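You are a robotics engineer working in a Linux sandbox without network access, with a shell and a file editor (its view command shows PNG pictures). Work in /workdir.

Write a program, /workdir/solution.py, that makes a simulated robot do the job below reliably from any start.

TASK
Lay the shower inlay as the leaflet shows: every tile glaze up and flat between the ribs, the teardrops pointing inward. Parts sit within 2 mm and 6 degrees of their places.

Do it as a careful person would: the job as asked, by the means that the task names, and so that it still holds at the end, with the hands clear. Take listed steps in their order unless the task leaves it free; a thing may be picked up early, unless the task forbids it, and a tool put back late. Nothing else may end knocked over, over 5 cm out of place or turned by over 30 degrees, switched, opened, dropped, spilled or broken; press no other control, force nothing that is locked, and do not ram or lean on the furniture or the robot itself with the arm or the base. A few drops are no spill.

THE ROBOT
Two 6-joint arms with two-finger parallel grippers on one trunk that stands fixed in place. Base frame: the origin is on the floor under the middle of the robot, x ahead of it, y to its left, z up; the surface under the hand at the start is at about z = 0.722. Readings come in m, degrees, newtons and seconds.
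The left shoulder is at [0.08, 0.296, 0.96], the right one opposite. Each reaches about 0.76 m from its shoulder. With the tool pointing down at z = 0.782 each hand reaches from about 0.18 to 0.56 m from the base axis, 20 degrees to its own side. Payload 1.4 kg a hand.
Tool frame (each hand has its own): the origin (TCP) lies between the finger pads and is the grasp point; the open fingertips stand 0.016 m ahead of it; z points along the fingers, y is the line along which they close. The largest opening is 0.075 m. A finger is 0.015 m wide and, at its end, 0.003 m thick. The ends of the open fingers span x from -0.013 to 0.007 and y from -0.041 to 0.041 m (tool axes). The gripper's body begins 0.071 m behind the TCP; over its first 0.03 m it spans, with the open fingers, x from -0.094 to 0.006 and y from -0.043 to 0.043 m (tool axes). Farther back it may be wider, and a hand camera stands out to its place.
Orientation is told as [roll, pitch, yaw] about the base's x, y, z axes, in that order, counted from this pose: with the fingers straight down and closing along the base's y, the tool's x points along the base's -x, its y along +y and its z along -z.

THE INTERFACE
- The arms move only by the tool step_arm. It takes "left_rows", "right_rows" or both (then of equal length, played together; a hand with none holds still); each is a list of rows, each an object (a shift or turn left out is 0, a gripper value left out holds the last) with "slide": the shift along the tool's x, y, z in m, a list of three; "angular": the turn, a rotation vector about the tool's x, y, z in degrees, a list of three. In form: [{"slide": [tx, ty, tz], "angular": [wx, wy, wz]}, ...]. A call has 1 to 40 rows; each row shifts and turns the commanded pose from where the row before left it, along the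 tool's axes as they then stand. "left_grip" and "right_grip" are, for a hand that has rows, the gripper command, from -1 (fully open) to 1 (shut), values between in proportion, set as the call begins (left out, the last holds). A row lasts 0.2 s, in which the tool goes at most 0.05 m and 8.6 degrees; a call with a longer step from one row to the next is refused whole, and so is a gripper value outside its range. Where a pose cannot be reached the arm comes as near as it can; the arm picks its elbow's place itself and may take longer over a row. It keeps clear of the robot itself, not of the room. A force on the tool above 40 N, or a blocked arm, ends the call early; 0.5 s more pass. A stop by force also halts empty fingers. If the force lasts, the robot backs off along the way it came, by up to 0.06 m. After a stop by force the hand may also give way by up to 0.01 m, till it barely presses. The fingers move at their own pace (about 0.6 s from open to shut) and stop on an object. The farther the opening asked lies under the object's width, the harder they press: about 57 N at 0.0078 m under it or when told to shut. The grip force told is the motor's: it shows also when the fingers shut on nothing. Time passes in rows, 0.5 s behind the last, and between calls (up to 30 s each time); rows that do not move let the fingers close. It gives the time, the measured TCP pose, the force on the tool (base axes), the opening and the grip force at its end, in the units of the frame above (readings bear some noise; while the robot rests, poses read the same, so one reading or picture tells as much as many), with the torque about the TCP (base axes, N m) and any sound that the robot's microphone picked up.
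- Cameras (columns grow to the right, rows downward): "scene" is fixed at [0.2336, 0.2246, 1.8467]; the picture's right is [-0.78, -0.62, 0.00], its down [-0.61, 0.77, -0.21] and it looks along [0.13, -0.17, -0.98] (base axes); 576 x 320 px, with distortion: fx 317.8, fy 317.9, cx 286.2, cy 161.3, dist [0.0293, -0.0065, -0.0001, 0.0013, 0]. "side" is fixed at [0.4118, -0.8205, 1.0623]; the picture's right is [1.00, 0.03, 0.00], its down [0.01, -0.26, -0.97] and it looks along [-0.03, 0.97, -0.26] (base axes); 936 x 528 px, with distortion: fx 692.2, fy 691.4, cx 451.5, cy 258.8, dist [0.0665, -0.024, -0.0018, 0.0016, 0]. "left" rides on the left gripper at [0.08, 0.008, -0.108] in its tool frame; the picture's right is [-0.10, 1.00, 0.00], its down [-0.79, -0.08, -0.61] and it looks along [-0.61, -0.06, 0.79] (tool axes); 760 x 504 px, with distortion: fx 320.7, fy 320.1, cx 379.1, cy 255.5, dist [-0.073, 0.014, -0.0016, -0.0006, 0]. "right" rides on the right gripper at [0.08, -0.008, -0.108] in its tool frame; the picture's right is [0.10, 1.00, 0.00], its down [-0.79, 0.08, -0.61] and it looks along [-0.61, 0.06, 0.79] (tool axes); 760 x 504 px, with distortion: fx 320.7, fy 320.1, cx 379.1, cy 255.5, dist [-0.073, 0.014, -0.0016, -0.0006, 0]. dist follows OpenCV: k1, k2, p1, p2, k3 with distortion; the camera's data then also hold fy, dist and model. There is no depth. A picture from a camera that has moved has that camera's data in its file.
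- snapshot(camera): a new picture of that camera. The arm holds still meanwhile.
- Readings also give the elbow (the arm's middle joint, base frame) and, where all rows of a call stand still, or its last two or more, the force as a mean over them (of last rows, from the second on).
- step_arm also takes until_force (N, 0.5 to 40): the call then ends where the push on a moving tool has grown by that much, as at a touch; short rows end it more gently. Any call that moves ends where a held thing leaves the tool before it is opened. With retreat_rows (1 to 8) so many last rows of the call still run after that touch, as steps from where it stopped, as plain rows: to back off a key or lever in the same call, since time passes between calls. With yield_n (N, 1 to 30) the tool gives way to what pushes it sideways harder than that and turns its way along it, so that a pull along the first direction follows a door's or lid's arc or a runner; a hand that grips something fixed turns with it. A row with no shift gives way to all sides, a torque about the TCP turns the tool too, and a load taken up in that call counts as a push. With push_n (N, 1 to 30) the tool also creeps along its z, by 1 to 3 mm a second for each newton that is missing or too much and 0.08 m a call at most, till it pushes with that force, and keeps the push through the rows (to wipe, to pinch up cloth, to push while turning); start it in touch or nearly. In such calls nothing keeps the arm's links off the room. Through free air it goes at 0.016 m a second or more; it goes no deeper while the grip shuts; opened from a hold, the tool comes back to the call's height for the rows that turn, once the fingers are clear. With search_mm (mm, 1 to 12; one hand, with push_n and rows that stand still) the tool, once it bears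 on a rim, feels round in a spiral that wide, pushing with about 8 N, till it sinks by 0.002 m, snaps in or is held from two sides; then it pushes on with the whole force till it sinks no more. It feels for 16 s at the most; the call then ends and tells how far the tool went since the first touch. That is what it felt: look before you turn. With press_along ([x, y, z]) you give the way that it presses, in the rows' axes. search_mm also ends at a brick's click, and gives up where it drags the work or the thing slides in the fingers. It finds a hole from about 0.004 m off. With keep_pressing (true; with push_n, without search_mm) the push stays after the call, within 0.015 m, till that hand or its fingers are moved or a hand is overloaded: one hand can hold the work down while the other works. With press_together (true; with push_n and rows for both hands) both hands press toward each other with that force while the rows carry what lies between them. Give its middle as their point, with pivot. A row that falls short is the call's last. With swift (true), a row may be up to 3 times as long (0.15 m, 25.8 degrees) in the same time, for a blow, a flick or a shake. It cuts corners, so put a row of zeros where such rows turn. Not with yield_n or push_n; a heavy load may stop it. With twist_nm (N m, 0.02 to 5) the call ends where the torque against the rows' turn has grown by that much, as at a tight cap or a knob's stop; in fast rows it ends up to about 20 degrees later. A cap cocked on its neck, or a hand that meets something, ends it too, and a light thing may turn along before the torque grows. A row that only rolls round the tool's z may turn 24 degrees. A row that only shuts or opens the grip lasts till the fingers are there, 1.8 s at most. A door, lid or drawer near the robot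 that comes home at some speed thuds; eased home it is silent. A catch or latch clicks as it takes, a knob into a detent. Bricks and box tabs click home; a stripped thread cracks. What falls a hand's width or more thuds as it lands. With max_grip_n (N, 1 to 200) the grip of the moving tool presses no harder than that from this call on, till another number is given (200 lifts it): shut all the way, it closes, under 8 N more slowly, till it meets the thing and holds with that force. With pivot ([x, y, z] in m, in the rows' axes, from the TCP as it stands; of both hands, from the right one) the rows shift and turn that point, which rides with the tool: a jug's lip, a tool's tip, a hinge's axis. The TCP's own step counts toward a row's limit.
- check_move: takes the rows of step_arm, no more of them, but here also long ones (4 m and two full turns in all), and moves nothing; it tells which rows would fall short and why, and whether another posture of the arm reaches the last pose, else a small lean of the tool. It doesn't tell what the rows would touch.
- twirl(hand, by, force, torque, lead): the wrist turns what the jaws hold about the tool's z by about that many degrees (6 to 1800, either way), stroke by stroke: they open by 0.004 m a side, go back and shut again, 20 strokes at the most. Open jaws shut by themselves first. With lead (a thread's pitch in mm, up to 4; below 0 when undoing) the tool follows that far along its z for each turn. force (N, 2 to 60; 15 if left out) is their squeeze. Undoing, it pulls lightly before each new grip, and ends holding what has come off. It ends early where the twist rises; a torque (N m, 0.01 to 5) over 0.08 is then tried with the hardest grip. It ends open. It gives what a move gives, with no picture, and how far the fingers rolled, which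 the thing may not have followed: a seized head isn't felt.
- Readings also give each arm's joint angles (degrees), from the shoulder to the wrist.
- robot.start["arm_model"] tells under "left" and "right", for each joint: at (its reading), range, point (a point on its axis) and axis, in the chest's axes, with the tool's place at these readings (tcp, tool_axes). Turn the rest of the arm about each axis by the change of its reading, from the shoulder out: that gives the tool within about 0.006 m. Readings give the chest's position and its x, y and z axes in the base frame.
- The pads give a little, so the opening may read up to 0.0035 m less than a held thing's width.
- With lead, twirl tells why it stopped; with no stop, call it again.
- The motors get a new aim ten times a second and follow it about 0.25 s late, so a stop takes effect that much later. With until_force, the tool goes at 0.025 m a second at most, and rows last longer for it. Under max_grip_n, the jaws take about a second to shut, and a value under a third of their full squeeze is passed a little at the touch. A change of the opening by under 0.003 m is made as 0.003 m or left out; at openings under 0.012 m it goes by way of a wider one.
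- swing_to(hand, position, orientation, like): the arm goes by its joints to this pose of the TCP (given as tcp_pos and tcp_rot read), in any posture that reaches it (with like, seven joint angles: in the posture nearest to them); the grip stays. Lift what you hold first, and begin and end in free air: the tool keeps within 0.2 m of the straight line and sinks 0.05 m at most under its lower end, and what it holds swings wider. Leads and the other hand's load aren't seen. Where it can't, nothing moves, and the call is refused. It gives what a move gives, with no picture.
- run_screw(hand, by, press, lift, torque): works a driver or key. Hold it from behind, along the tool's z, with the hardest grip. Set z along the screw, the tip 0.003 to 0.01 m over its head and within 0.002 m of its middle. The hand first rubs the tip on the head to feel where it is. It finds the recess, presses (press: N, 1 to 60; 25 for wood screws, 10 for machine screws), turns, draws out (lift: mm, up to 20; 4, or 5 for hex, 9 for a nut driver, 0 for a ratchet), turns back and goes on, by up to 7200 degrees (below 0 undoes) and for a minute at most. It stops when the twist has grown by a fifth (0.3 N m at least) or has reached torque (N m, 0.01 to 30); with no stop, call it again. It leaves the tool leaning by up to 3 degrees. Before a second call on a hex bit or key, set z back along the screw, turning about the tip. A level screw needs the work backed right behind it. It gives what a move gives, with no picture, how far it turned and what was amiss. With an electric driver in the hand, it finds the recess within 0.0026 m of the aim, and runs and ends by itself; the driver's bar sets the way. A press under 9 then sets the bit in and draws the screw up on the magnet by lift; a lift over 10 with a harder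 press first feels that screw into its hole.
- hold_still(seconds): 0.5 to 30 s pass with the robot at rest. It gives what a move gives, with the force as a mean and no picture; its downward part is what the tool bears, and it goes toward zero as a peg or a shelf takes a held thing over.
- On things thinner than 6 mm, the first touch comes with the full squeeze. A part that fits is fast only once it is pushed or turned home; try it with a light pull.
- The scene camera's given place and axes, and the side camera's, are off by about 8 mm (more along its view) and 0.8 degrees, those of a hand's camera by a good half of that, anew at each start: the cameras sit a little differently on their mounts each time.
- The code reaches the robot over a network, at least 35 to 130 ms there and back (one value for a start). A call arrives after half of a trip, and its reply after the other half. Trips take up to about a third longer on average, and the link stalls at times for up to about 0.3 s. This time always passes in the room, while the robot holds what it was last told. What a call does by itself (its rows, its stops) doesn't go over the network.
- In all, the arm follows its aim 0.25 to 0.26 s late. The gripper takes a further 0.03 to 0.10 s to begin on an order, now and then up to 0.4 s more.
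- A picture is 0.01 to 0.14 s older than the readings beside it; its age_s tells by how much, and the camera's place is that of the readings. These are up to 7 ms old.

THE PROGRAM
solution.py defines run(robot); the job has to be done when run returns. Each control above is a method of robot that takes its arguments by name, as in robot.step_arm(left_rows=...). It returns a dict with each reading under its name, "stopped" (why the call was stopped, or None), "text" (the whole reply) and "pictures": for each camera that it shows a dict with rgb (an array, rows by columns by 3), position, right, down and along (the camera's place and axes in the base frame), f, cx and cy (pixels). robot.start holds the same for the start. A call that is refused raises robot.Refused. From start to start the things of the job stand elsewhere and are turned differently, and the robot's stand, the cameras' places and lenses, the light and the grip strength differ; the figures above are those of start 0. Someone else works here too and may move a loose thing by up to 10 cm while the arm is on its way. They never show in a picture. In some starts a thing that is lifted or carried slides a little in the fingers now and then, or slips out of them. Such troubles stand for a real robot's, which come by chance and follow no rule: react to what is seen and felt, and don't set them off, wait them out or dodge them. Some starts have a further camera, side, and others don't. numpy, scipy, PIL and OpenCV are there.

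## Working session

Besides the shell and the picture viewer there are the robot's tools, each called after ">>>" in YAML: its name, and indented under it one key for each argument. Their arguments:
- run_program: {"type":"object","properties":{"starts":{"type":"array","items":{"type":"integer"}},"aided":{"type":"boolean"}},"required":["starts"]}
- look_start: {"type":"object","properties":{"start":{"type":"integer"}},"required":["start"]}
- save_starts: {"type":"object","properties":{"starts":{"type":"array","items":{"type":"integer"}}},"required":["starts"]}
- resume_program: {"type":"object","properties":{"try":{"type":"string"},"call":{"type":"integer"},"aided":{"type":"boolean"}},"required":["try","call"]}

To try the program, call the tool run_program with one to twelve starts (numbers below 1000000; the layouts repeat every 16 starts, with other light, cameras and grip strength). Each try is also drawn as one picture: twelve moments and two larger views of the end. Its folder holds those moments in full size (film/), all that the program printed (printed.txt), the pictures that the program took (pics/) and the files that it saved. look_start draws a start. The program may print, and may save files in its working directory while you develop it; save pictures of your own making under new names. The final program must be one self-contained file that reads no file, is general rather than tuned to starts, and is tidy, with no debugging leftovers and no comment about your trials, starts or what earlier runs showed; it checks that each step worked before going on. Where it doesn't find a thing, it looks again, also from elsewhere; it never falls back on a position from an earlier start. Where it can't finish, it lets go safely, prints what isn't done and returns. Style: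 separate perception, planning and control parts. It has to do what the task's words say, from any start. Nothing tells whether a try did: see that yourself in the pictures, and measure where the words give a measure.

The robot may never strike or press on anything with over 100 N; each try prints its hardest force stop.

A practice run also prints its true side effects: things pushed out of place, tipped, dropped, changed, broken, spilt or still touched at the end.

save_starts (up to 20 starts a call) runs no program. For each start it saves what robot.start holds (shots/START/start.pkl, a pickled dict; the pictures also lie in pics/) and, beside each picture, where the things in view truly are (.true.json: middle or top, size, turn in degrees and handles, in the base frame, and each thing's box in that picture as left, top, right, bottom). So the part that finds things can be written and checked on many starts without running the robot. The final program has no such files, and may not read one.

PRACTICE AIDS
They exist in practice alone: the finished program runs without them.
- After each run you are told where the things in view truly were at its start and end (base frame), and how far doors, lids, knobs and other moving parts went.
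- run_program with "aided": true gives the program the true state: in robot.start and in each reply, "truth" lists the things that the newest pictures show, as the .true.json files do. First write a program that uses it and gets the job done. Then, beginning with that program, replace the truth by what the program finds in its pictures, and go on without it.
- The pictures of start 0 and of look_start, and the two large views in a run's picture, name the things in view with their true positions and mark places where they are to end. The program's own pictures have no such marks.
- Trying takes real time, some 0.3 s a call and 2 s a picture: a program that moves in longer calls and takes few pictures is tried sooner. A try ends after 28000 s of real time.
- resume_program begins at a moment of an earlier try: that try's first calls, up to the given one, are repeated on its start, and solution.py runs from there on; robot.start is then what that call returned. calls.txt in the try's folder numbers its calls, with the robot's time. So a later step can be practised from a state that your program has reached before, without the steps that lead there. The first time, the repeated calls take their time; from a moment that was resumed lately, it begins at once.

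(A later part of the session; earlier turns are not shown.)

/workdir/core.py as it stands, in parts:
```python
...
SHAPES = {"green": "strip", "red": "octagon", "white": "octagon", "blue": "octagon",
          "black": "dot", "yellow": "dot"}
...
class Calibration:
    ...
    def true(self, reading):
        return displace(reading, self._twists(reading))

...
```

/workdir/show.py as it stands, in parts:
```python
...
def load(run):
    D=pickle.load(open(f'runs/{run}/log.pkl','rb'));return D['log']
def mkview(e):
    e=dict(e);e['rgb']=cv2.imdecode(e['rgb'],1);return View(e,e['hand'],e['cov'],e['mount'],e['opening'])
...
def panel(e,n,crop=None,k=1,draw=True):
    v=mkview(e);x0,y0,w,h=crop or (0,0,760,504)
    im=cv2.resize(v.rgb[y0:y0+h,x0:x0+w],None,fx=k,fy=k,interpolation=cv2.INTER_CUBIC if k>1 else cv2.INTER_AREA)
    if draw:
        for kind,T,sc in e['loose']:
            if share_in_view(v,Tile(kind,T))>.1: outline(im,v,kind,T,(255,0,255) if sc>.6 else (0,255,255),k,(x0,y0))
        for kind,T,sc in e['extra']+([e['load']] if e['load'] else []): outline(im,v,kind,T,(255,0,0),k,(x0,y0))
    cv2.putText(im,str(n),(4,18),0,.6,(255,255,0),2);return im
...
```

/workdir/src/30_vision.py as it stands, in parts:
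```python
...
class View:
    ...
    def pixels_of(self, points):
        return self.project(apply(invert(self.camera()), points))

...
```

View /workdir/start0/pics/000_scene.png

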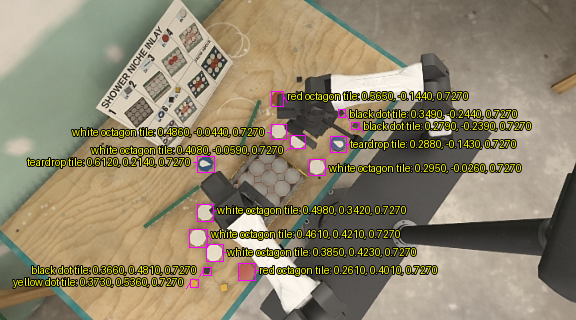

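```bash
cd /workdir && ls runs/008_start0/film && python - <<'E'
from show import *
L=load('008_start0');print(len(L))
E
python show.py 008_start0 37,41,52,199 F; sed -n '62,125p' runs/008_start0/log.txt | cut -c1-170
```

```text
00_0s.png
01_28s.png
02_68s.png
03_99s.png
04_143s.png
05_190s.png
06_268s.png
07_334s.png
08_464s.png
09_580s.png
10_756s.png
11_835s.png
295
  #25 l sure11 d[ 0.11  0.2  -0.18 -1.63 -0.6  -0.32] z5.9
    adjust [-0.08 -0.12 -0.02  1.31 -0.41  2.18] lag [ 1.26 -0.46  1.02] F [ 0.7  0.2 -0.5]
  took 0.0136 45.9
  #26 l sure11 d[ 0.28 -0.08 -0.19 -1.38 -1.21  0.37] z47.8 load 0.82/11 g[ 64.33   0.   -21.53][  0.99 -10.61  -7.88] w13.3
  #27 l sure11 d[ 0.12  0.12 -0.13 -1.42  0.02  0.1 ] z35.5 load 0.76/11 g[ 64.4    0.   -21.51][  0.69 -10.53  -7.55] w13.3
    adjust [-0.62 -0.22  0.27  2.19 -1.75 -0.82] lag [-1.18  1.99  0.62] F [-0.2 -0.5 -0.7]
  #28 l sure11 d[ 0.06  0.14 -0.13 -1.15 -0.06  0.  ] z34.3 load 0.73/11 g[ 64.46   0.   -21.5 ][  0.43 -10.48  -7.27] w13.3
    adjust [-0.11  0.57  0.47 -0.25 -0.41 -9.55] lag [-1.15  0.29  2.45] F [-1.   0.5  2.8]
  #29 l sure11 d[ 0.1   0.02 -0.06 -0.86  0.8   0.44] z27.0 load 0.73/11 g[ 64.53   0.   -21.49][  0.21 -10.5   -7.03] w13.3
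    adjust [ 0.23  0.6   0.31 -0.46  0.93 -2.32] lag [-0.63 -0.28  4.35] F [-2.4  0.8  4.7]
  #30 l sure11 d[ 0.01 -0.   -0.12 -1.05 -0.08  0.61] z26.8 load 0.73/11 g[ 64.57   0.   -21.48][  0.02 -10.45  -6.82] w13.3
    adjust [ 0.16  0.09  0.39 -0.68  1.   -2.16] lag [-0.15 -1.15  6.42] F [-2.7  0.3  7.2]
  #31 l sure11 d[-0.04  0.05 -0.14 -0.81  0.36  0.3 ] z26.9 load 0.73/11 g[ 64.6    0.   -21.48][ -0.15 -10.42  -6.63] w13.3
    adjust [ 0.13  0.3   0.51 -0.82  1.02 -2.2 ] lag [ 0.54 -1.67  8.02] F [-1.8  0.7 11.6]
  #32 l sure11 d[ 0.04  0.02 -0.19 -0.89 -0.26  0.67] z26.8 load 0.72/11 g[ 64.62   0.   -21.47][ -0.29 -10.37  -6.48] w13.3
    adjust [ 0.15  0.43  0.59 -0.92  1.05 -2.1 ] lag [ 1.5  -2.39  9.51] F [-4.1  0.4 15.7]
  #33 l sure11 d[ 0.06  0.   -0.15 -0.61 -0.13  1.03] z26.7 load 0.69/11 g[ 64.64   0.   -21.47][ -0.45 -10.31  -6.31] w13.3
    adjust [ 0.12  0.13  0.54 -1.12  1.03 -1.97] lag [ 2.37 -2.92 10.99] F [-2.  -0.1 20.1]
  #34 l sure11 d[ 0.   -0.02 -0.1  -0.74 -0.22  0.62] z26.8 load 0.67/11 g[ 64.66   0.   -21.47][ -0.56 -10.28  -6.19] w13.3
    adjust [ 0.23  0.59  0.5  -1.13  1.   -1.98] lag [ 3.21 -3.71 12.36] F [-4.6  0.2 22.9]
  #35 l sure11 d[ 0.06 -0.01 -0.19 -0.48 -0.36  1.25] z26.6 load 0.73/11 g[ 64.64   0.   -21.47][ -0.56 -10.21  -6.19] w13.3
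    adjust [ 0.26  0.29  0.35 -1.2   0.98 -1.74] lag [ 4.17 -4.56 13.7 ] F [-3.4 -2.2 26.7]
  #36 l sure11 d[ 0.11 -0.01 -0.1  -0.6  -0.03  0.91] z26.5 load 0.73/11 g[ 64.63   0.   -21.47][ -0.6  -10.16  -6.16] w13.3
    adjust [ 0.2   0.31  0.16 -1.23  0.93 -1.6 ] lag [ 5.37 -4.83 14.9 ] F [-3.2 -2.2 27.8]
  #37 l sure11 d[ 0.07  0.27 -0.07 -1.49  0.12 -1.41] z64.6
LAID 0.62 [0.19 0.55 0.23] [-0.09 -1.02 -1.22]
PLAN green tile at (-94, 0) mm in the tray left cost 1.99 from [0.6 0.4] grasp [180.  -0.  -8.] 0.028200000000000003 t 157.5 0.5
  #38 l sure10 d[-0.04 -0.06 -0.12  1.2  -1.24 -0.19] z54.5 loose 19
  #39 l sure10 d[-0.   -0.   -0.04  0.16  0.68  0.27] z22.1
    adjust [ -0.02  -0.07  -0.11  -0.84  -1.48 -14.09] lag [ 0.29 -0.68  2.55] F [-2.   0.4  0.7]
  #40 l sure10 d[-0.02  0.01  0.02  0.89  1.58  0.18] z8.4
  took 0.0136 35.6
  #41 l sure11 d[ 0.    0.04  0.03 -0.88  0.57 -0.63] z48.2 load 1.00/110 g[ 55.27   0.86 -10.13][-179.78   -0.69   -5.03] w13.6
  #42 l sure11 d[ 0.08  0.09  0.08 -1.    0.73  0.02] z38.0 load 1.00/111 g[ 55.33   0.82 -10.59][-179.79   -0.68   -5.26] w13.6
    adjust [  0.01  -0.15   0.01  -0.77   1.15 -13.89] lag [ 0.91 -0.68  5.76] F [ 2.1 -2.5 19.6]
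  #43 l sure11 d[ 0.05  0.07 -0.19 -1.59 -0.6   1.09] z29.2 load 0.99/111 g[ 55.34   0.68 -10.84][179.99  -0.82  -5.74] w13.6
    adjust [-0.31  0.84  0.18  1.51 -0.17 -4.67] lag [-2.05  0.8   9.48] F [-1.  -4.2 24.8]
  #44 l sure11 d[ 0.03 -0.11 -0.39  0.18 -1.28  1.28] z29.3 load 0.99/110 g[ 55.27   0.64 -11.04][179.91  -0.64  -5.9 ] w13.6
    adjust [-0.56  0.04  0.26  1.42 -0.3  -4.72] lag [-5.67  2.55 11.65] F [-1.7 -5.8 29.8]
  #45 l sure11 d[-0.27 -0.49 -0.12  1.67 -1.7   2.92] z29.1 load 0.95/110 g[ 55.13   0.58 -11.11][179.73  -0.25  -5.99] w13.6
  !! play left stopped in row 3 (left hand): the force on the tool passed its limit at 44 N (the readings are from after the stop); the commanded pose is now the measured
    adjust [-0.81 -0.47  0.29  1.29 -0.34 -4.81] lag [0. 0. 0.] F [-1.2 -1.6 15.7]
  #46 l sure11 d[ 0.13  0.56  0.   -3.04  1.11 -2.26] z29.4 load 0.99/110 g[ 55.18   0.52 -11.1 ][179.67  -0.2   -5.93] w13.6
    adjust [-0.77 -1.24 -0.05  3.75 -1.78 -5.18] lag [-5.07  2.5   4.1 ] F [-0.5 -3.4 24.5]
  #47 l sure11 d[-0.08 -0.07 -0.17  0.11 -0.62  0.85] z29.1 load 1.00/110 g[ 55.1    0.46 -11.09][179.63  -0.09  -5.82] w13.6
    adjust [-0.88 -1.15  0.03  3.7  -1.83 -5.  ] lag [-10.65   5.72   6.61] F [-0.9 -5.9 31.3]
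  #48 l sure11 d[-0.16 -0.31 -0.24  0.92 -1.33  2.59] z29.0 load 1.00/110 g[ 55.16   0.42 -11.09][179.65  -0.11  -5.65] w13.6
  !! play left stopped in row 3 (left hand): the force on the tool passed its limit at 45 N (the readings are from after the stop); the commanded pose is now the measured
    adjust [-0.69 -1.23 -0.03  3.69 -1.77 -4.88] lag [0. 0. 0.] F [-0.1 -1.7 14.9]
  #49 l sure11 d[ 0.29  0.59  0.06 -3.44  1.67 -1.97] z29.2 load 1.00/110 g[ 55.2    0.39 -10.95][179.69  -0.15  -5.35] w13.6
    adjust [-0.7  -1.95 -0.56  7.63 -3.88 -5.23] lag [-7.53  3.72  4.78] F [ 0.5 -3.4 25.7]
  #50 l sure11 d[ 0.17  0.18 -0.15 -1.62  0.31  0.35] z29.1 load 1.00/110 g[ 55.22   0.35 -10.8 ][179.75  -0.45  -5.19] w13.6
    adjust [-0.98 -2.1  -0.49  7.64 -3.98 -4.94] lag [-16.55   8.56   8.42] F [-2.  -2.9 30.3]
  #51 l sure11 d[ 0.04  0.16 -0.03 -1.16 -0.14 -0.96] z62.3
LAID 0.94 [0.34 2.91 1.91] [-1.62 -0.32 -2.11]
PLAN red tile at (0, 28) mm in the tray left cost 0.31 from [0.26 0.41] grasp [-90.  -0.   0.] 0.067 t 198.6 0.2
  #52 l sure10 d[-0.01  0.15 -0.13 -1.63 -0.65 -0.54] z44.8 loose 18
  #53 l sure10 d[-0.06  0.28 -0.04 -2.29 -0.33 -0.61] z9.2
    adjust [ 0.07 -0.5   0.28  1.29  0.6  -4.21] lag [ 0.52 -0.21 -4.2 ] F [-0.8 -1.   0.8]
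  #54 l sure10 d[-0.01  0.21 -0.1  -1.24 -0.29  0.04] z5.5
  took 0.0533 22.4
  #55 l sure11 d[ 0.03  0.28  0.06 -0.33  1.12 -0.75] z37.8 load 0.96/76 g[ 3.91  0.03 -4.31][90.11  0.04  0.1 ] w53.3
  #56 l sure11 d[ 0.02  0.14 -0.01 -0.96  0.06 -0.26] z26.2 load 0.96/87 g[ 3.79  0.06 -4.14][90.12  0.15  0.24] w53.3
    adjust [0.13 0.02 0.27 1.17 0.96 3.3 ] lag [-0.73 -0.81 -4.6 ] F [-1.2  0.9 -0.6]
```

```bash
cd /workdir && python show.py 008_start0 37,42,51,294 F
```

```text
(no output)
```

View /workdir/tmp/v.png

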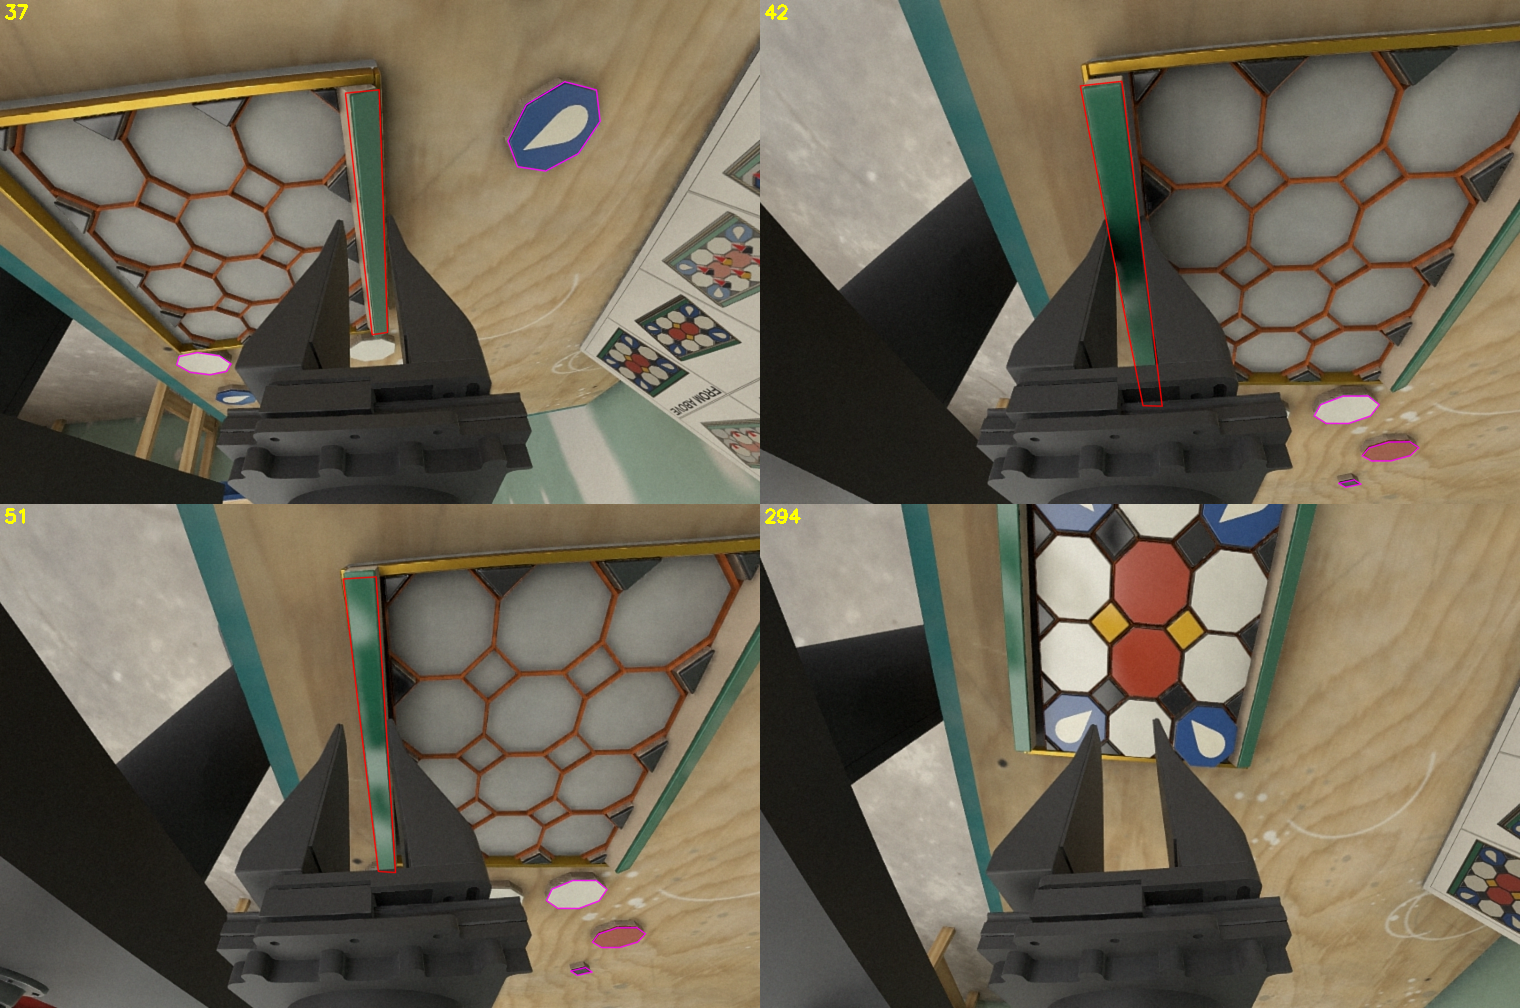

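```bash
cd /workdir && python - <<'E'
from show import *
L=load('008_start0')
ims=[panel(L[294],294,(230,0,380,290),2,False),panel(L[51],51,(300,40,380,290),2,False),panel(L[42],42,(380,170,380,290),2,False),panel(L[37],37,(200,40,380,290),2,False)]
cv2.imwrite('tmp/v.png',np.vstack([np.hstack(ims[:2]),np.hstack(ims[2:])])[...,::-1])
E
```

```text
(no output)
```

View /workdir/tmp/v.png

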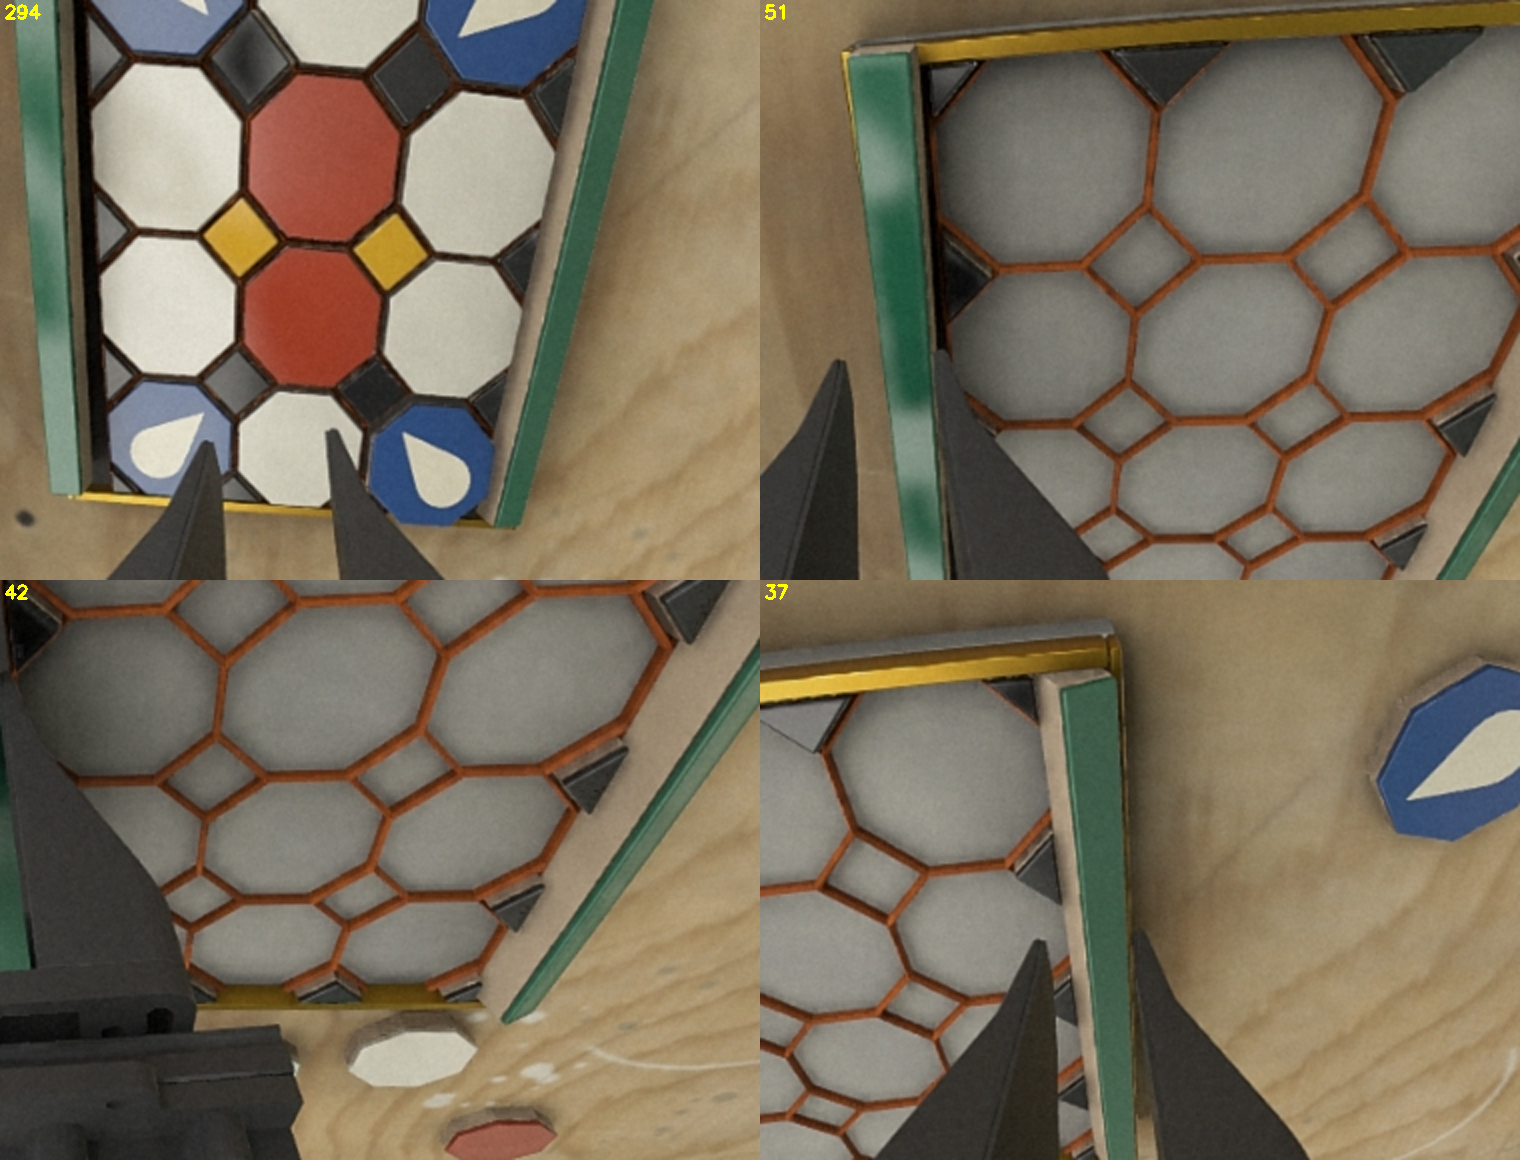

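View /workdir/runs/008_start0/film.png

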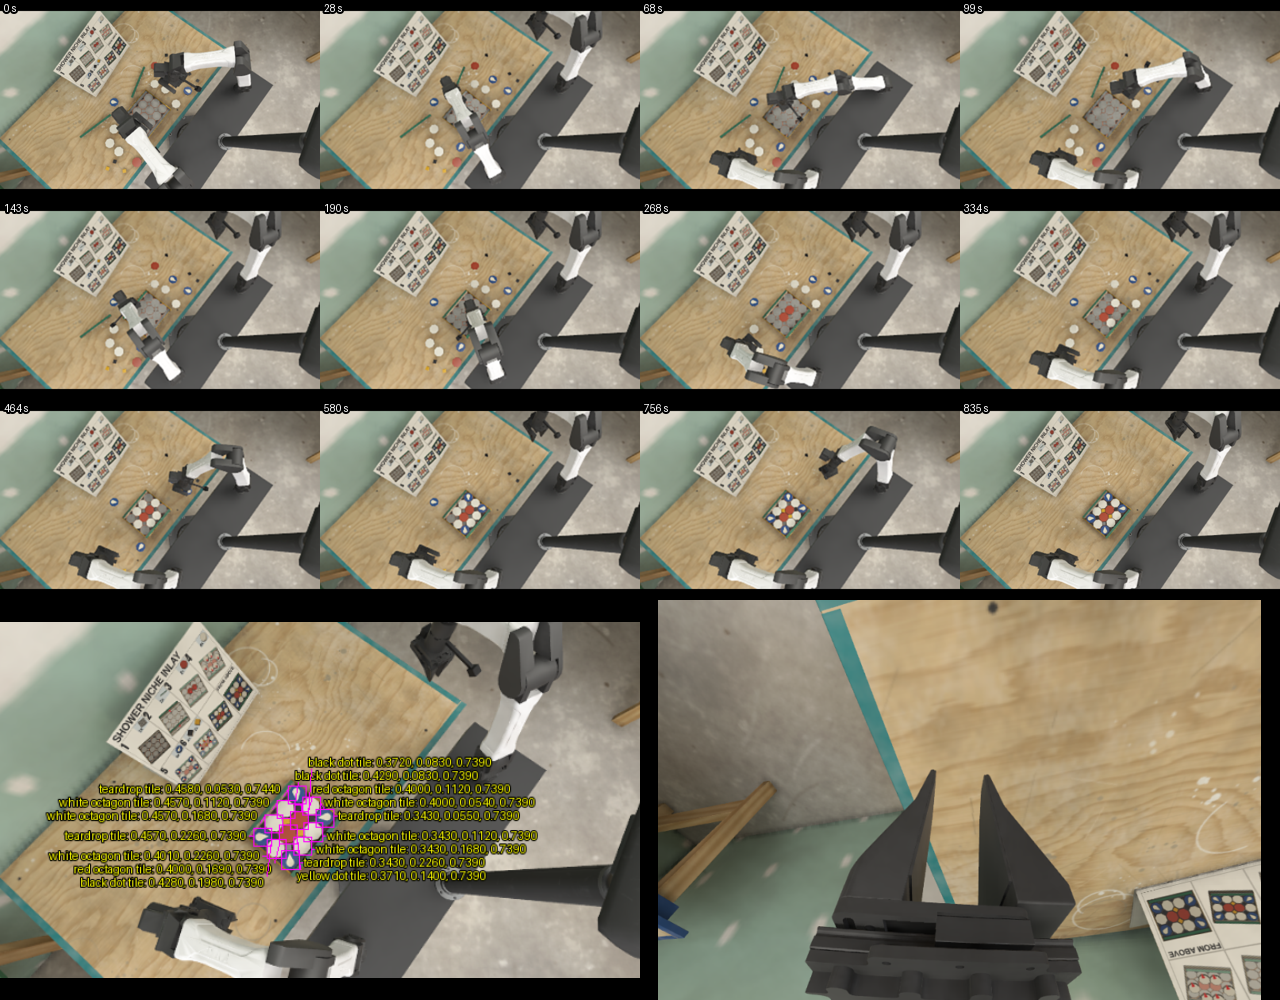

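```bash
cd /workdir && grep -h -B1 LAID runs/008_start0/log.txt | grep -v '^--' | paste - - | cut -c1-150; grep -h -B1 LAID runs/008_start2/log.txt | grep -v '^--' | paste - - | cut -c1-150
```

```text
  #37 l sure11 d[ 0.07  0.27 -0.07 -1.49  0.12 -1.41] z64.6	LAID 0.62 [0.19 0.55 0.23] [-0.09 -1.02 -1.22]
  #51 l sure11 d[ 0.04  0.16 -0.03 -1.16 -0.14 -0.96] z62.3	LAID 0.94 [0.34 2.91 1.91] [-1.62 -0.32 -2.11]
  #61 l sure11 d[ 0.02  0.19 -0.07 -0.62 -0.2  -0.34] z62.4	LAID 0.94 [-0.    0.46 -0.65] [-0.21 -0.36 -0.48]
  #75 r sure11 d[ 0.01 -0.   -0.14  0.63 -1.09 -0.13] z65.6	LAID 0.89 [-0.14 -0.39 -0.34] [-0.34 -0.12  0.14]
  #87 l sure11 d[-0.05  0.    0.07  0.5   0.37 -0.19] z66.0	LAID 1.0 [-0.5  -0.19  0.41] [-0.29 -2.16 -0.19]
  #96 r sure11 d[-0.01  0.14 -0.12  0.07 -1.09 -0.29] z65.8	LAID 1.0 [-0.44 -0.23  0.06] [ 0.03 -0.7  -0.17]
  #107 l sure11 d[ 0.04  0.03 -0.08  0.08 -0.02 -0.34] z66.0	LAID 1.0 [-0.25 -0.19  0.25] [ 0.4  -1.17  0.05]
  #122 l sure10 d[ 0.07  0.19  0.02 -0.91  0.45 -0.13] z68.1	LAID 1.0 [-0.17  0.01  0.12] [0.16 0.32 1.03]
  #134 l sure11 d[-0.07  0.11 -0.21 -0.7  -1.02  0.32] z67.1	LAID 1.0 [-0.38 -0.37 -0.34] [-0.79 -0.81 -0.02]
  #148 r sure11 d[-0.08  0.08 -0.15  1.12 -1.49 -0.38] z70.3	LAID 1.0 [ 0.12  0.11 -0.29] [-0.11 -1.1  -0.15]
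  #163 l sure11 d[ 0.1   0.02 -0.04  0.97  0.88 -0.17] z67.3	LAID 0.87 [-1.15  0.05  1.  ] [-0.   -0.51  1.15]
  #180 l sure11 d[-0.03  0.12  0.07  0.06  0.09 -0.37] z67.8	LAID 0.68 [-0.39 -0.15 -0.6 ] [-0.62  0.88 -1.46]
  #196 r sure11 d[ 0.03  0.13 -0.08 -0.55 -0.45 -0.67] z69.5	LAID 1.0 [-1.82 -0.08  2.08] [-0.19 -6.9   5.26]
  #208 l sure11 d[-0.04  0.07 -0.2   0.13 -0.83 -0.06] z72.0	LAID 1.0 [ 0.45 -0.55 -0.4 ] [-0.67 -0.29  0.37]
  #226 l sure11 d[-0.05  0.17 -0.12 -0.76 -0.29 -0.12] z68.7	LAID 1.0 [-0.41 -0.02 -0.72] [ 0.36 -0.23  2.92]
  #240 r sure11 d[ 0.06  0.06  0.02 -1.5   0.33 -0.46] z67.1	LAID 0.97 [ 3.11  2.3  -0.87] [-0.36 -1.74 -1.95]
  #250 l sure11 d[-0.04  0.22 -0.2  -0.58 -0.23  0.11] z68.6	LAID 0.93 [-2.89  0.04  0.78] [-0.25  1.63 -0.1 ]
  #263 l sure11 d[ 0.14  0.03 -0.18  0.49  0.01 -0.08] z69.7	LAID 1.0 [-0.23  0.29 -1.19] [-0.35 -2.82 -0.08]
  #278 r sure11 d[ 0.05  0.07 -0.07 -0.64 -0.38  0.04] z68.4	LAID 0.79 [-0.   -0.54 -0.7 ] [0.31 0.51 0.09]
  #293 r sure11 d[ 0.15  0.03 -0.1  -1.08  0.44  0.43] z72.1	LAID 0.55 [-1.36 -0.47 -1.23] [0.37 1.7  0.63]
  #22 l sure11 d[ 0.04  0.06 -0.02 -0.25 -0.73 -0.36] z66.9	LAID 0.99 [-0.08 -0.   -0.51] [-0.86  0.01 -0.2 ]
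  #30 l sure11 d[ 0.06 -0.01 -0.07 -0.45 -0.64 -0.23] z66.1	LAID 1.0 [-0.25 -0.45 -0.03] [-0.31 -0.74  0.04]
  #37 l sure11 d[-0.02  0.08 -0.08 -0.31 -1.18 -0.07] z67.1	LAID 1.0 [-0.23 -0.26  0.05] [-0.77 -0.85  0.06]
  #55 l sure11 d[-0.01  0.01 -0.05 -0.32 -0.91 -0.01] z67.6	LAID 1.0 [-0.94 -0.64  0.97] [-0.1  -0.96 -0.51]
  #69 l sure11 d[ 0.01 -0.01 -0.07 -0.93 -1.36  0.04] z66.4	LAID 0.99 [ 0.53 -0.28  0.67] [-1.19  0.16 -1.63]
  #79 r sure00 d[ 0.13 -0.06 -0.04  1.07  0.86  0.21] z66.6	LAID 0.67 [-0.  0.  0.] [-0. -0.  0.]
  #88 r sure00 d[ 0.08 -0.09  0.01  0.86 -0.1  -0.13] z65.3	LAID 0.51 [-0.  0.  0.] [ 0. -0.  0.]
  #102 l sure11 d[ 0.04 -0.02 -0.02 -0.44 -1.   -0.2 ] z66.7	LAID 0.87 [-0.77 -0.   -1.02] [ 0.15 -0.54  0.03]
  #112 l sure11 d[ 0.05  0.03 -0.1   0.11  0.26 -0.51] z65.7	LAID 1.0 [-0.32  0.02 -1.1 ] [-0.4  -2.3   0.41]
  #122 r sure00 d[-0.   -0.11  0.03  0.78  0.05  0.09] z63.3	LAID 0.63 [ 0. -0.  0.] [-0. -0.  0.]
  #139 l sure11 d[ 0.19  0.13 -0.12 -1.04 -1.23 -1.58] z60.7	LAID 1.0 [-0.01  0.57 -1.23] [-0.33 -3.43  0.08]
  #152 r sure00 d[ 0.08 -0.07  0.05  0.74 -0.24 -0.25] z65.8	LAID 1.0 [-0. -0.  0.] [-0. -0.  0.]
```

```bash
cd /workdir && python - <<'E'
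from show import *
L=load('008_start0')
ims=[]
for n in (196,226,240,250,263,278,293,163):
    e=L[n];v=mkview(e);k,T,sc=e['extra'][0]
    p=v.pixels_of(T[None,:3,3])[0].astype(int);w=64 if SHAPES[k]=='octagon' else 40
    ims.append(cv2.resize(panel(e,n,(p[0]-w,p[1]-w,2*w,2*w),190/w,False),(380,380)))
    ims.append(cv2.resize(panel(e,n,(p[0]-w,p[1]-w,2*w,2*w),190/w,True),(380,380)))
cv2.imwrite('tmp/v.png',np.vstack([np.hstack(ims[i:i+4]) for i in range(0,16,4)])[...,::-1])
E
```

```text
(no output)
```

View /workdir/tmp/v.png

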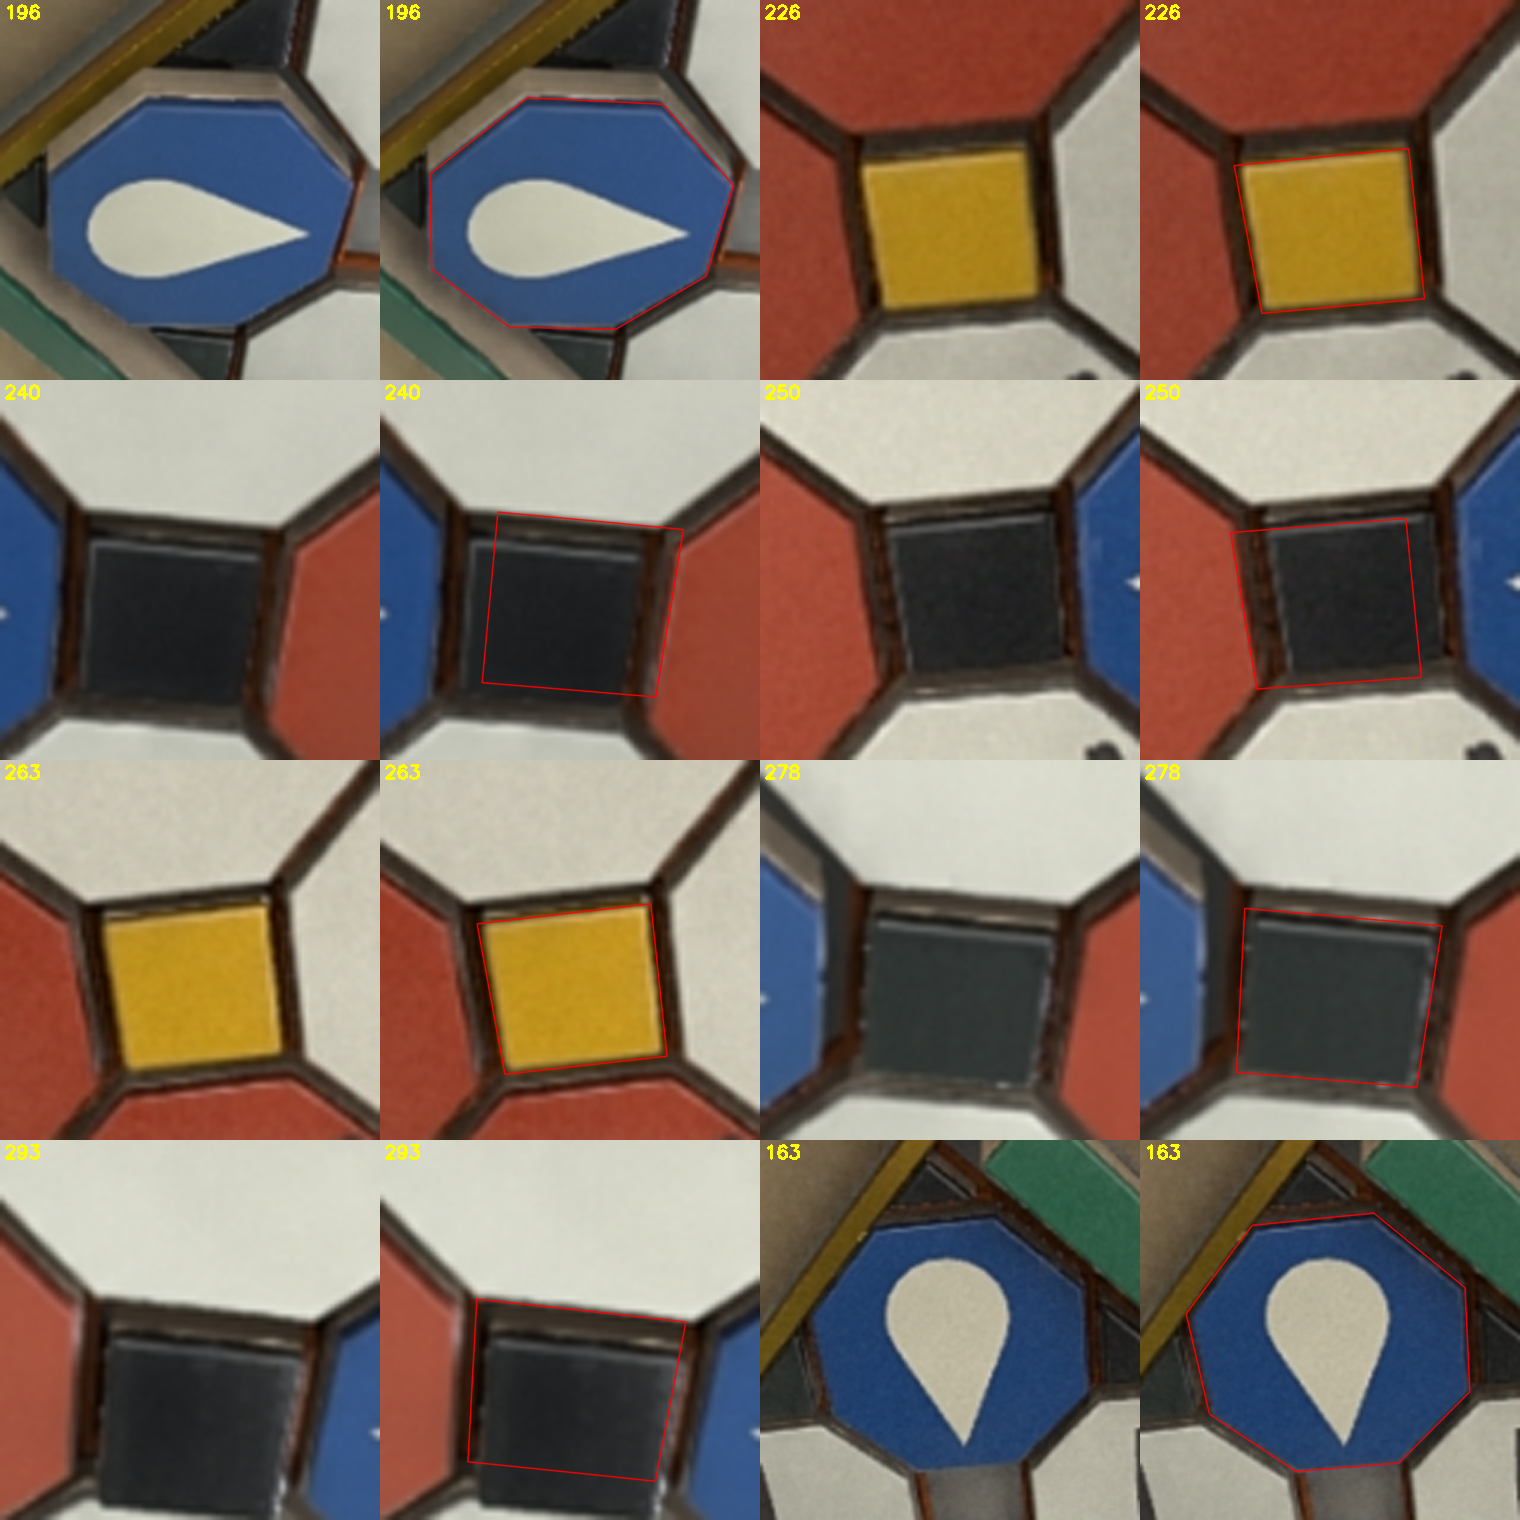

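```bash
cd /workdir && head -c 2500 u6.py; echo ------; head -c 2000 u7.py; echo -----; head -c 2000 u8.py; echo ----; head -c 1500 u9.py; ls tmp shots | head -80; cat shots/0/pics/*scene*.true.json | head -c 600
```

```text
import json,numpy as np,cv2,glob
np.set_printoptions(suppress=True,linewidth=170,precision=2)
for st in range(16):
    T={}
    for f in glob.glob(f'shots/{st}/pics/*.true.json'):
        for t in json.load(open(f))['things']: T[tuple(t['centre'])]=t
    out=[]
    for c,t in T.items():
        d=min(np.hypot(c[0]-.08,c[1]-s*.296) for s in(1,-1))
        if d>.55 or c[0]<.25: out.append(f"{t['name'][:3]}({c[0]:.2f},{c[1]:.2f})r{d:.2f}")
    cam=json.load(open(f'shots/{st}/pics/000_scene.json'));im=cv2.imread(f'shots/{st}/pics/000_scene.png')[...,::-1].astype(float)
    R=np.c_[cam['right'],cam['down'],cam['along']];p=np.array(cam['position'])
    def back(px):
        r=np.c_[(px[:,0]-cam['cx'])/cam['f'],(px[:,1]-cam['cy'])/cam['f'],np.ones(len(px))]@R.T
        return (p+r*((.73-p[2])/r[:,2:]))[:,:2]
    tt=[t for t in json.load(open(f'shots/{st}/pics/000_scene.true.json'))['things'] if 'box' in t]
    off=np.median([np.array(t['centre'][:2])-back(np.array([[(t['box'][0]+t['box'][2])/2,(t['box'][1]+t['box'][3])/2]]))[0] for t in tt],0)
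    L=np.log(im+8);a=L[...,0]-L[...,1];b=L[...,2]-L[...,1]
    m=((a<-.12)&(b<-.08)&(L[...,1]<np.log(150))).astype(np.uint8)
    n,lab,stt,_=cv2.connectedComponentsWithStats(m);S=[]
    for k in range(1,n):
        if 35<stt[k,4]<400:
            P=back(np.argwhere(lab==k)[:,::-1])+off;c=P.mean(0);ax=np.linalg.svd(P-c)[2];e=np.ptp((P-c)@ax.T,axis=0)
            if e[0]>.08 and e[1]<.03 and .3<c[0]<.85 and abs(c[1])<.6:
                sh=np.array([.08,.296*np.sign(c[1])]);hd=np.arctan2(*(c-sh)[::-1]);y=np.arctan2(ax[0,1],ax[0,0])
                S.append(f"[{c[0]:.2f},{c[1]:.2f} L{e[0]:.2f} r{np.linalg.norm(c-sh):.2f} rel{(np.degrees(y-hd)+90)%180-90:.0f}]")
    print(st,' '.join(S),'|',' '.join(out))
------
from core import *
import pickle
np.set_printoptions(suppress=True,linewidth=170,precision=3)
S0=pickle.load(open('shots/0/start.pkl','rb'));arm=Arm(S0,'left');print(arm.links,arm.wrist,arm.base,S0['arm_model']['left']['range'])
T=pose(attitude(.5,.2,-.3),(.4,.2,.8));print(twist_between(T,arm.hands(arm.joints(T))))
r=np.arange(.3,.8,.005)
def reach(yaw,lean,roll,z=.731,m=6):
    ok=arm.margin(pose(attitude(yaw*DEG,lean*DEG,roll*DEG),np.c_[.08+r,.296+0*r,z+0*r]))>m*DEG
    return r[ok].max() if ok.any() else 0
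for yaw in(0,15,30,45,60,75,90,105):
    print(yaw,[(ro,)+max((round(float(reach(yaw,le,-ro)),3),le) for le in range(-20,36,5)) for ro in(0,10,20,30,40,50,60)],[ (ro,float(round(reach(yaw,0,ro),3))) for ro in(30,)])
r=np.arange(.05,.4,.005)
for yaw in(0,45,90):
    print(yaw,[(le,float(r[arm.margin(pose(attitude(yaw*DEG,le*DEG),np.c_[.08+r,.296+0*r,.728+0*r]))>3*DEG].min().round(3))) for le in(-20,-10,0,10)])
-----
from show import *
L=load('008_start0');L2=load('008_start2')
ims=[panel(L[18],18,(290,60,100,90),4,False),panel(L[40],40,(320,20,100,90),4,False),panel(L[27],27,(305,85,100,90),4,False),panel(L[41],41,(300,50,100,90),4,False),
panel(L2[1],1,(540,270,100,90),4,False),panel(L2[0],0,(660,250,100,90),4,False),panel(L2[7],7,(70,60,100,90),4,False),panel(L[37],37,(310,60,100,90),4,False)]
cv2.imwrite('tmp/v.png',np.vstack([np.hstack(ims[:4]),np.hstack(ims[4:])])[...,::-1])
import core
for n in (0,1,2,3,5,6):
    e=L2[n];v=mkview(e);top=TopView(v,TABLE+.01,.002);wood=wood_tint(top)
    for shape,p,yaw in guess_tiles(top,wood):
        if shape=='strip':
            eye=v.camera()[:3,3];p=p+(eye[:2]-p)*(5.7*MM)/(eye[2]-TABLE-.01)
            t=Tile('green',flat(*p,TABLE,yaw),spread(.3,10,4,.3));fit(v,[t],reaches=(5,3),hold_camera=True);fit(v,[t],reaches=(3,2),hold_camera=True)
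            print(n,p,round(t.score,2),t.seen,lies_on_wood(v,t,wood))
e=L[27];v=mkview(e);t=Tile(*e['load'][:2],World.HELD);t.in_hand=True
E=Edges(v,[t],[]);print(len(E.owner),len(E._outline(v,t.model,invert(v.camera())@t.pose,0,0)))
E=Edges(v,[t],[Body(TRAY_MODEL,e['tray'])]);print(len(E.owner))
----
from show import *
R=pickle.load(open('runs/009_start2/R.pkl','rb'));rng=np.random.default_rng(0)
Js=[np.array([[-0,0,1,3.55,6,0],[.59,.8,0,-2.76,2.04,-6.56],[.59,.8,0,-5.23,3.87,-3.13],[.59,.8,0,-3.57,2.64,.76],[.8,-.59,-.05,1.92,2.54,.68],[.04,-.02,1,-.86,-.01,.04]]),
np.array([[0,0,1,-6.64,5.95,0],[-.73,.68,0,-2.37,-2.54,-8.54],[-.73,.68,0,-3.94,-4.23,-4.55],[-.73,.68,0,-3.1,-3.32,-.32],[.66,.71,.27,-2.35,2.14,.12],[-.16,-.21,.96,.62,-.59,-.02]])]
for i,(E,E2) in enumerate(R):
    off=np.array([rng.uniform(-1,1,6)*np.r_[[.25]*3,[1.2]*3] for k in range(9)]);Ji=np.linalg.inv(Js[i//7])
    q=off@Ji;e=E@Ji;e2=E2@Ji
    print(i//7,i%7,'true jsd',e.std(0),'read',e2.std(0),'mean',e2.mean(0),'slope',np.array([np.polyfit(q[:,k],e[:,k],1)[0] for k in range(6)]))
    if i in(1,6,7): print(np.c_[q,np.full(9,9),e-e.mean(0),np.full(9,9),e2])
shots:
0
1
10
11
12
13
14
15
2
3
4
5
6
7
8
9

tmp:
a.png
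b.png
ba.pkl
c.png
drop.png
f0.png
f1.png
f10.png
f11.png
f12.png
f13.png
f14.png
f2.png
f3.png
f4.png
f5.png
f6.png
f7.png
f8.png
f9.png
finger.pkl
fit1.pkl
fit12.pkl
fit2.pkl
fit29.pkl
fit3.pkl
fit5.pkl
h0.png
h1.png
h2.png
h3.png
o1
o2
sv0.png
sv10.png
sv13.png
sv5.png
sv6.png
sv7.png
v.png
v4.pkl
{"time_s": 0.0, "things": [{"name": "teardrop tile", "centre": [0.288, -0.143, 0.727], "size": [0.054, 0.054, 0.01], "yaw": 15.0, "tilt": 0, "foot_top_z": [0.722, 0.732], "box": [330, 136, 346, 152]}, {"name": "white octagon tile", "centre": [0.486, -0.044, 0.727], "size": [0.054, 0.054, 0.01], "yaw": -91.0, "tilt": 0, "foot_top_z": [0.722, 0.732], "box": [271, 124, 286, 139]}, {"name": "white octagon tile", "centre": [0.385, 0.423, 0.727], "size": [0.054, 0.054, 0.01], "yaw": -92.0, "tilt": 0, "foot_top_z": [0.722, 0.732], "box": [206, 244, 223, 261]}, {"name": "teardrop tile", "centre": [0.2
```

```bash
cd /workdir && python u6.py; python - <<'E'
import json,glob
S={}
for f in glob.glob('/workdir/shots/*/pics/*.true.json'):
    for t in json.load(open(f))['things']: S.setdefault(t['name'],set()).add(tuple(t['size']))
print(S)
E
```

```text
0 [0.51,-0.54 L0.48 r0.50 rel30] [0.58,0.01 L0.22 r0.57 rel-42] [0.61,0.40 L0.23 r0.54 rel65] | 
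1 [0.74,-0.03 L0.22 r0.71 rel45] [0.68,0.24 L0.22 r0.60 rel-81] | 
2 [0.64,-0.18 L0.22 r0.57 rel77] [0.58,0.19 L0.20 r0.51 rel82] [0.31,-0.60 L0.12 r0.38 rel53] | 
3 [0.63,-0.20 L0.17 r0.56 rel76] [0.53,0.31 L0.22 r0.45 rel-72] | tea(0.24,0.18)r0.20 whi(0.23,-0.21)r0.17 red(0.23,0.27)r0.15 bla(0.21,-0.40)r0.16
4 [0.65,0.25 L0.22 r0.57 rel-71] [0.51,-0.54 L0.33 r0.50 rel31] [0.62,0.01 L0.22 r0.61 rel79] | 
5 [0.76,-0.27 L0.18 r0.68 rel80] [0.68,0.24 L0.23 r0.61 rel-54] | 
6 [0.67,-0.54 L0.43 r0.63 rel22] [0.73,-0.16 L0.22 r0.67 rel71] [0.70,0.28 L0.22 r0.62 rel2] | whi(0.62,-0.06)r0.59 whi(0.67,0.38)r0.59 bla(0.58,0.53)r0.56
7 [0.70,-0.02 L0.11 r0.68 rel-79] [0.69,0.35 L0.22 r0.61 rel-60] | red(0.64,-0.14)r0.58
8 [0.33,-0.42 L0.33 r0.28 rel-64] [0.70,-0.09 L0.23 r0.66 rel62] [0.33,-0.12 L0.24 r0.30 rel55] [0.73,0.17 L0.23 r0.66 rel-80] [0.31,0.04 L0.17 r0.34 rel-41] | whi(0.61,-0.10)r0.57
9 [0.53,-0.25 L0.22 r0.46 rel83] [0.55,0.30 L0.22 r0.47 rel73] | tea(0.23,-0.23)r0.16 tea(0.21,0.22)r0.15 whi(0.24,-0.14)r0.22 red(0.24,0.32)r0.16 bla(0.23,-0.34)r0.16
10 [0.83,-0.09 L0.09 r0.78 rel71] [0.61,-0.18 L0.20 r0.54 rel-88] [0.75,-0.06 L0.08 r0.71 rel67] | 
11 [0.72,0.30 L0.23 r0.64 rel49] | whi(0.67,0.12)r0.62
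12 [0.49,-0.07 L0.22 r0.47 rel66] [0.53,0.18 L0.22 r0.46 rel-64] | tea(0.24,0.12)r0.24 red(0.21,0.24)r0.14 bla(0.20,-0.28)r0.12
13 [0.75,-0.04 L0.22 r0.71 rel74] [0.33,-0.21 L0.30 r0.27 rel71] [0.67,0.15 L0.23 r0.61 rel-81] | 
14 [0.67,0.02 L0.22 r0.65 rel-69] [0.71,0.27 L0.22 r0.63 rel61] [0.33,0.38 L0.27 r0.27 rel72] | 
15 [0.70,0.33 L0.21 r0.62 rel68] [0.33,0.43 L0.38 r0.28 rel63] [0.68,-0.04 L0.22 r0.66 rel80] [0.33,-0.17 L0.58 r0.28 rel65] | red(0.64,-0.25)r0.56 tea(0.70,0.11)r0.64
{'teardrop tile': {(0.054, 0.054, 0.01)}, 'white octagon tile': {(0.054, 0.054, 0.01)}, 'red octagon tile': {(0.054, 0.054, 0.01)}, 'black dot tile': {(0.021, 0.021, 0.01)}, 'yellow dot tile': {(0.021, 0.021, 0.01)}}
```

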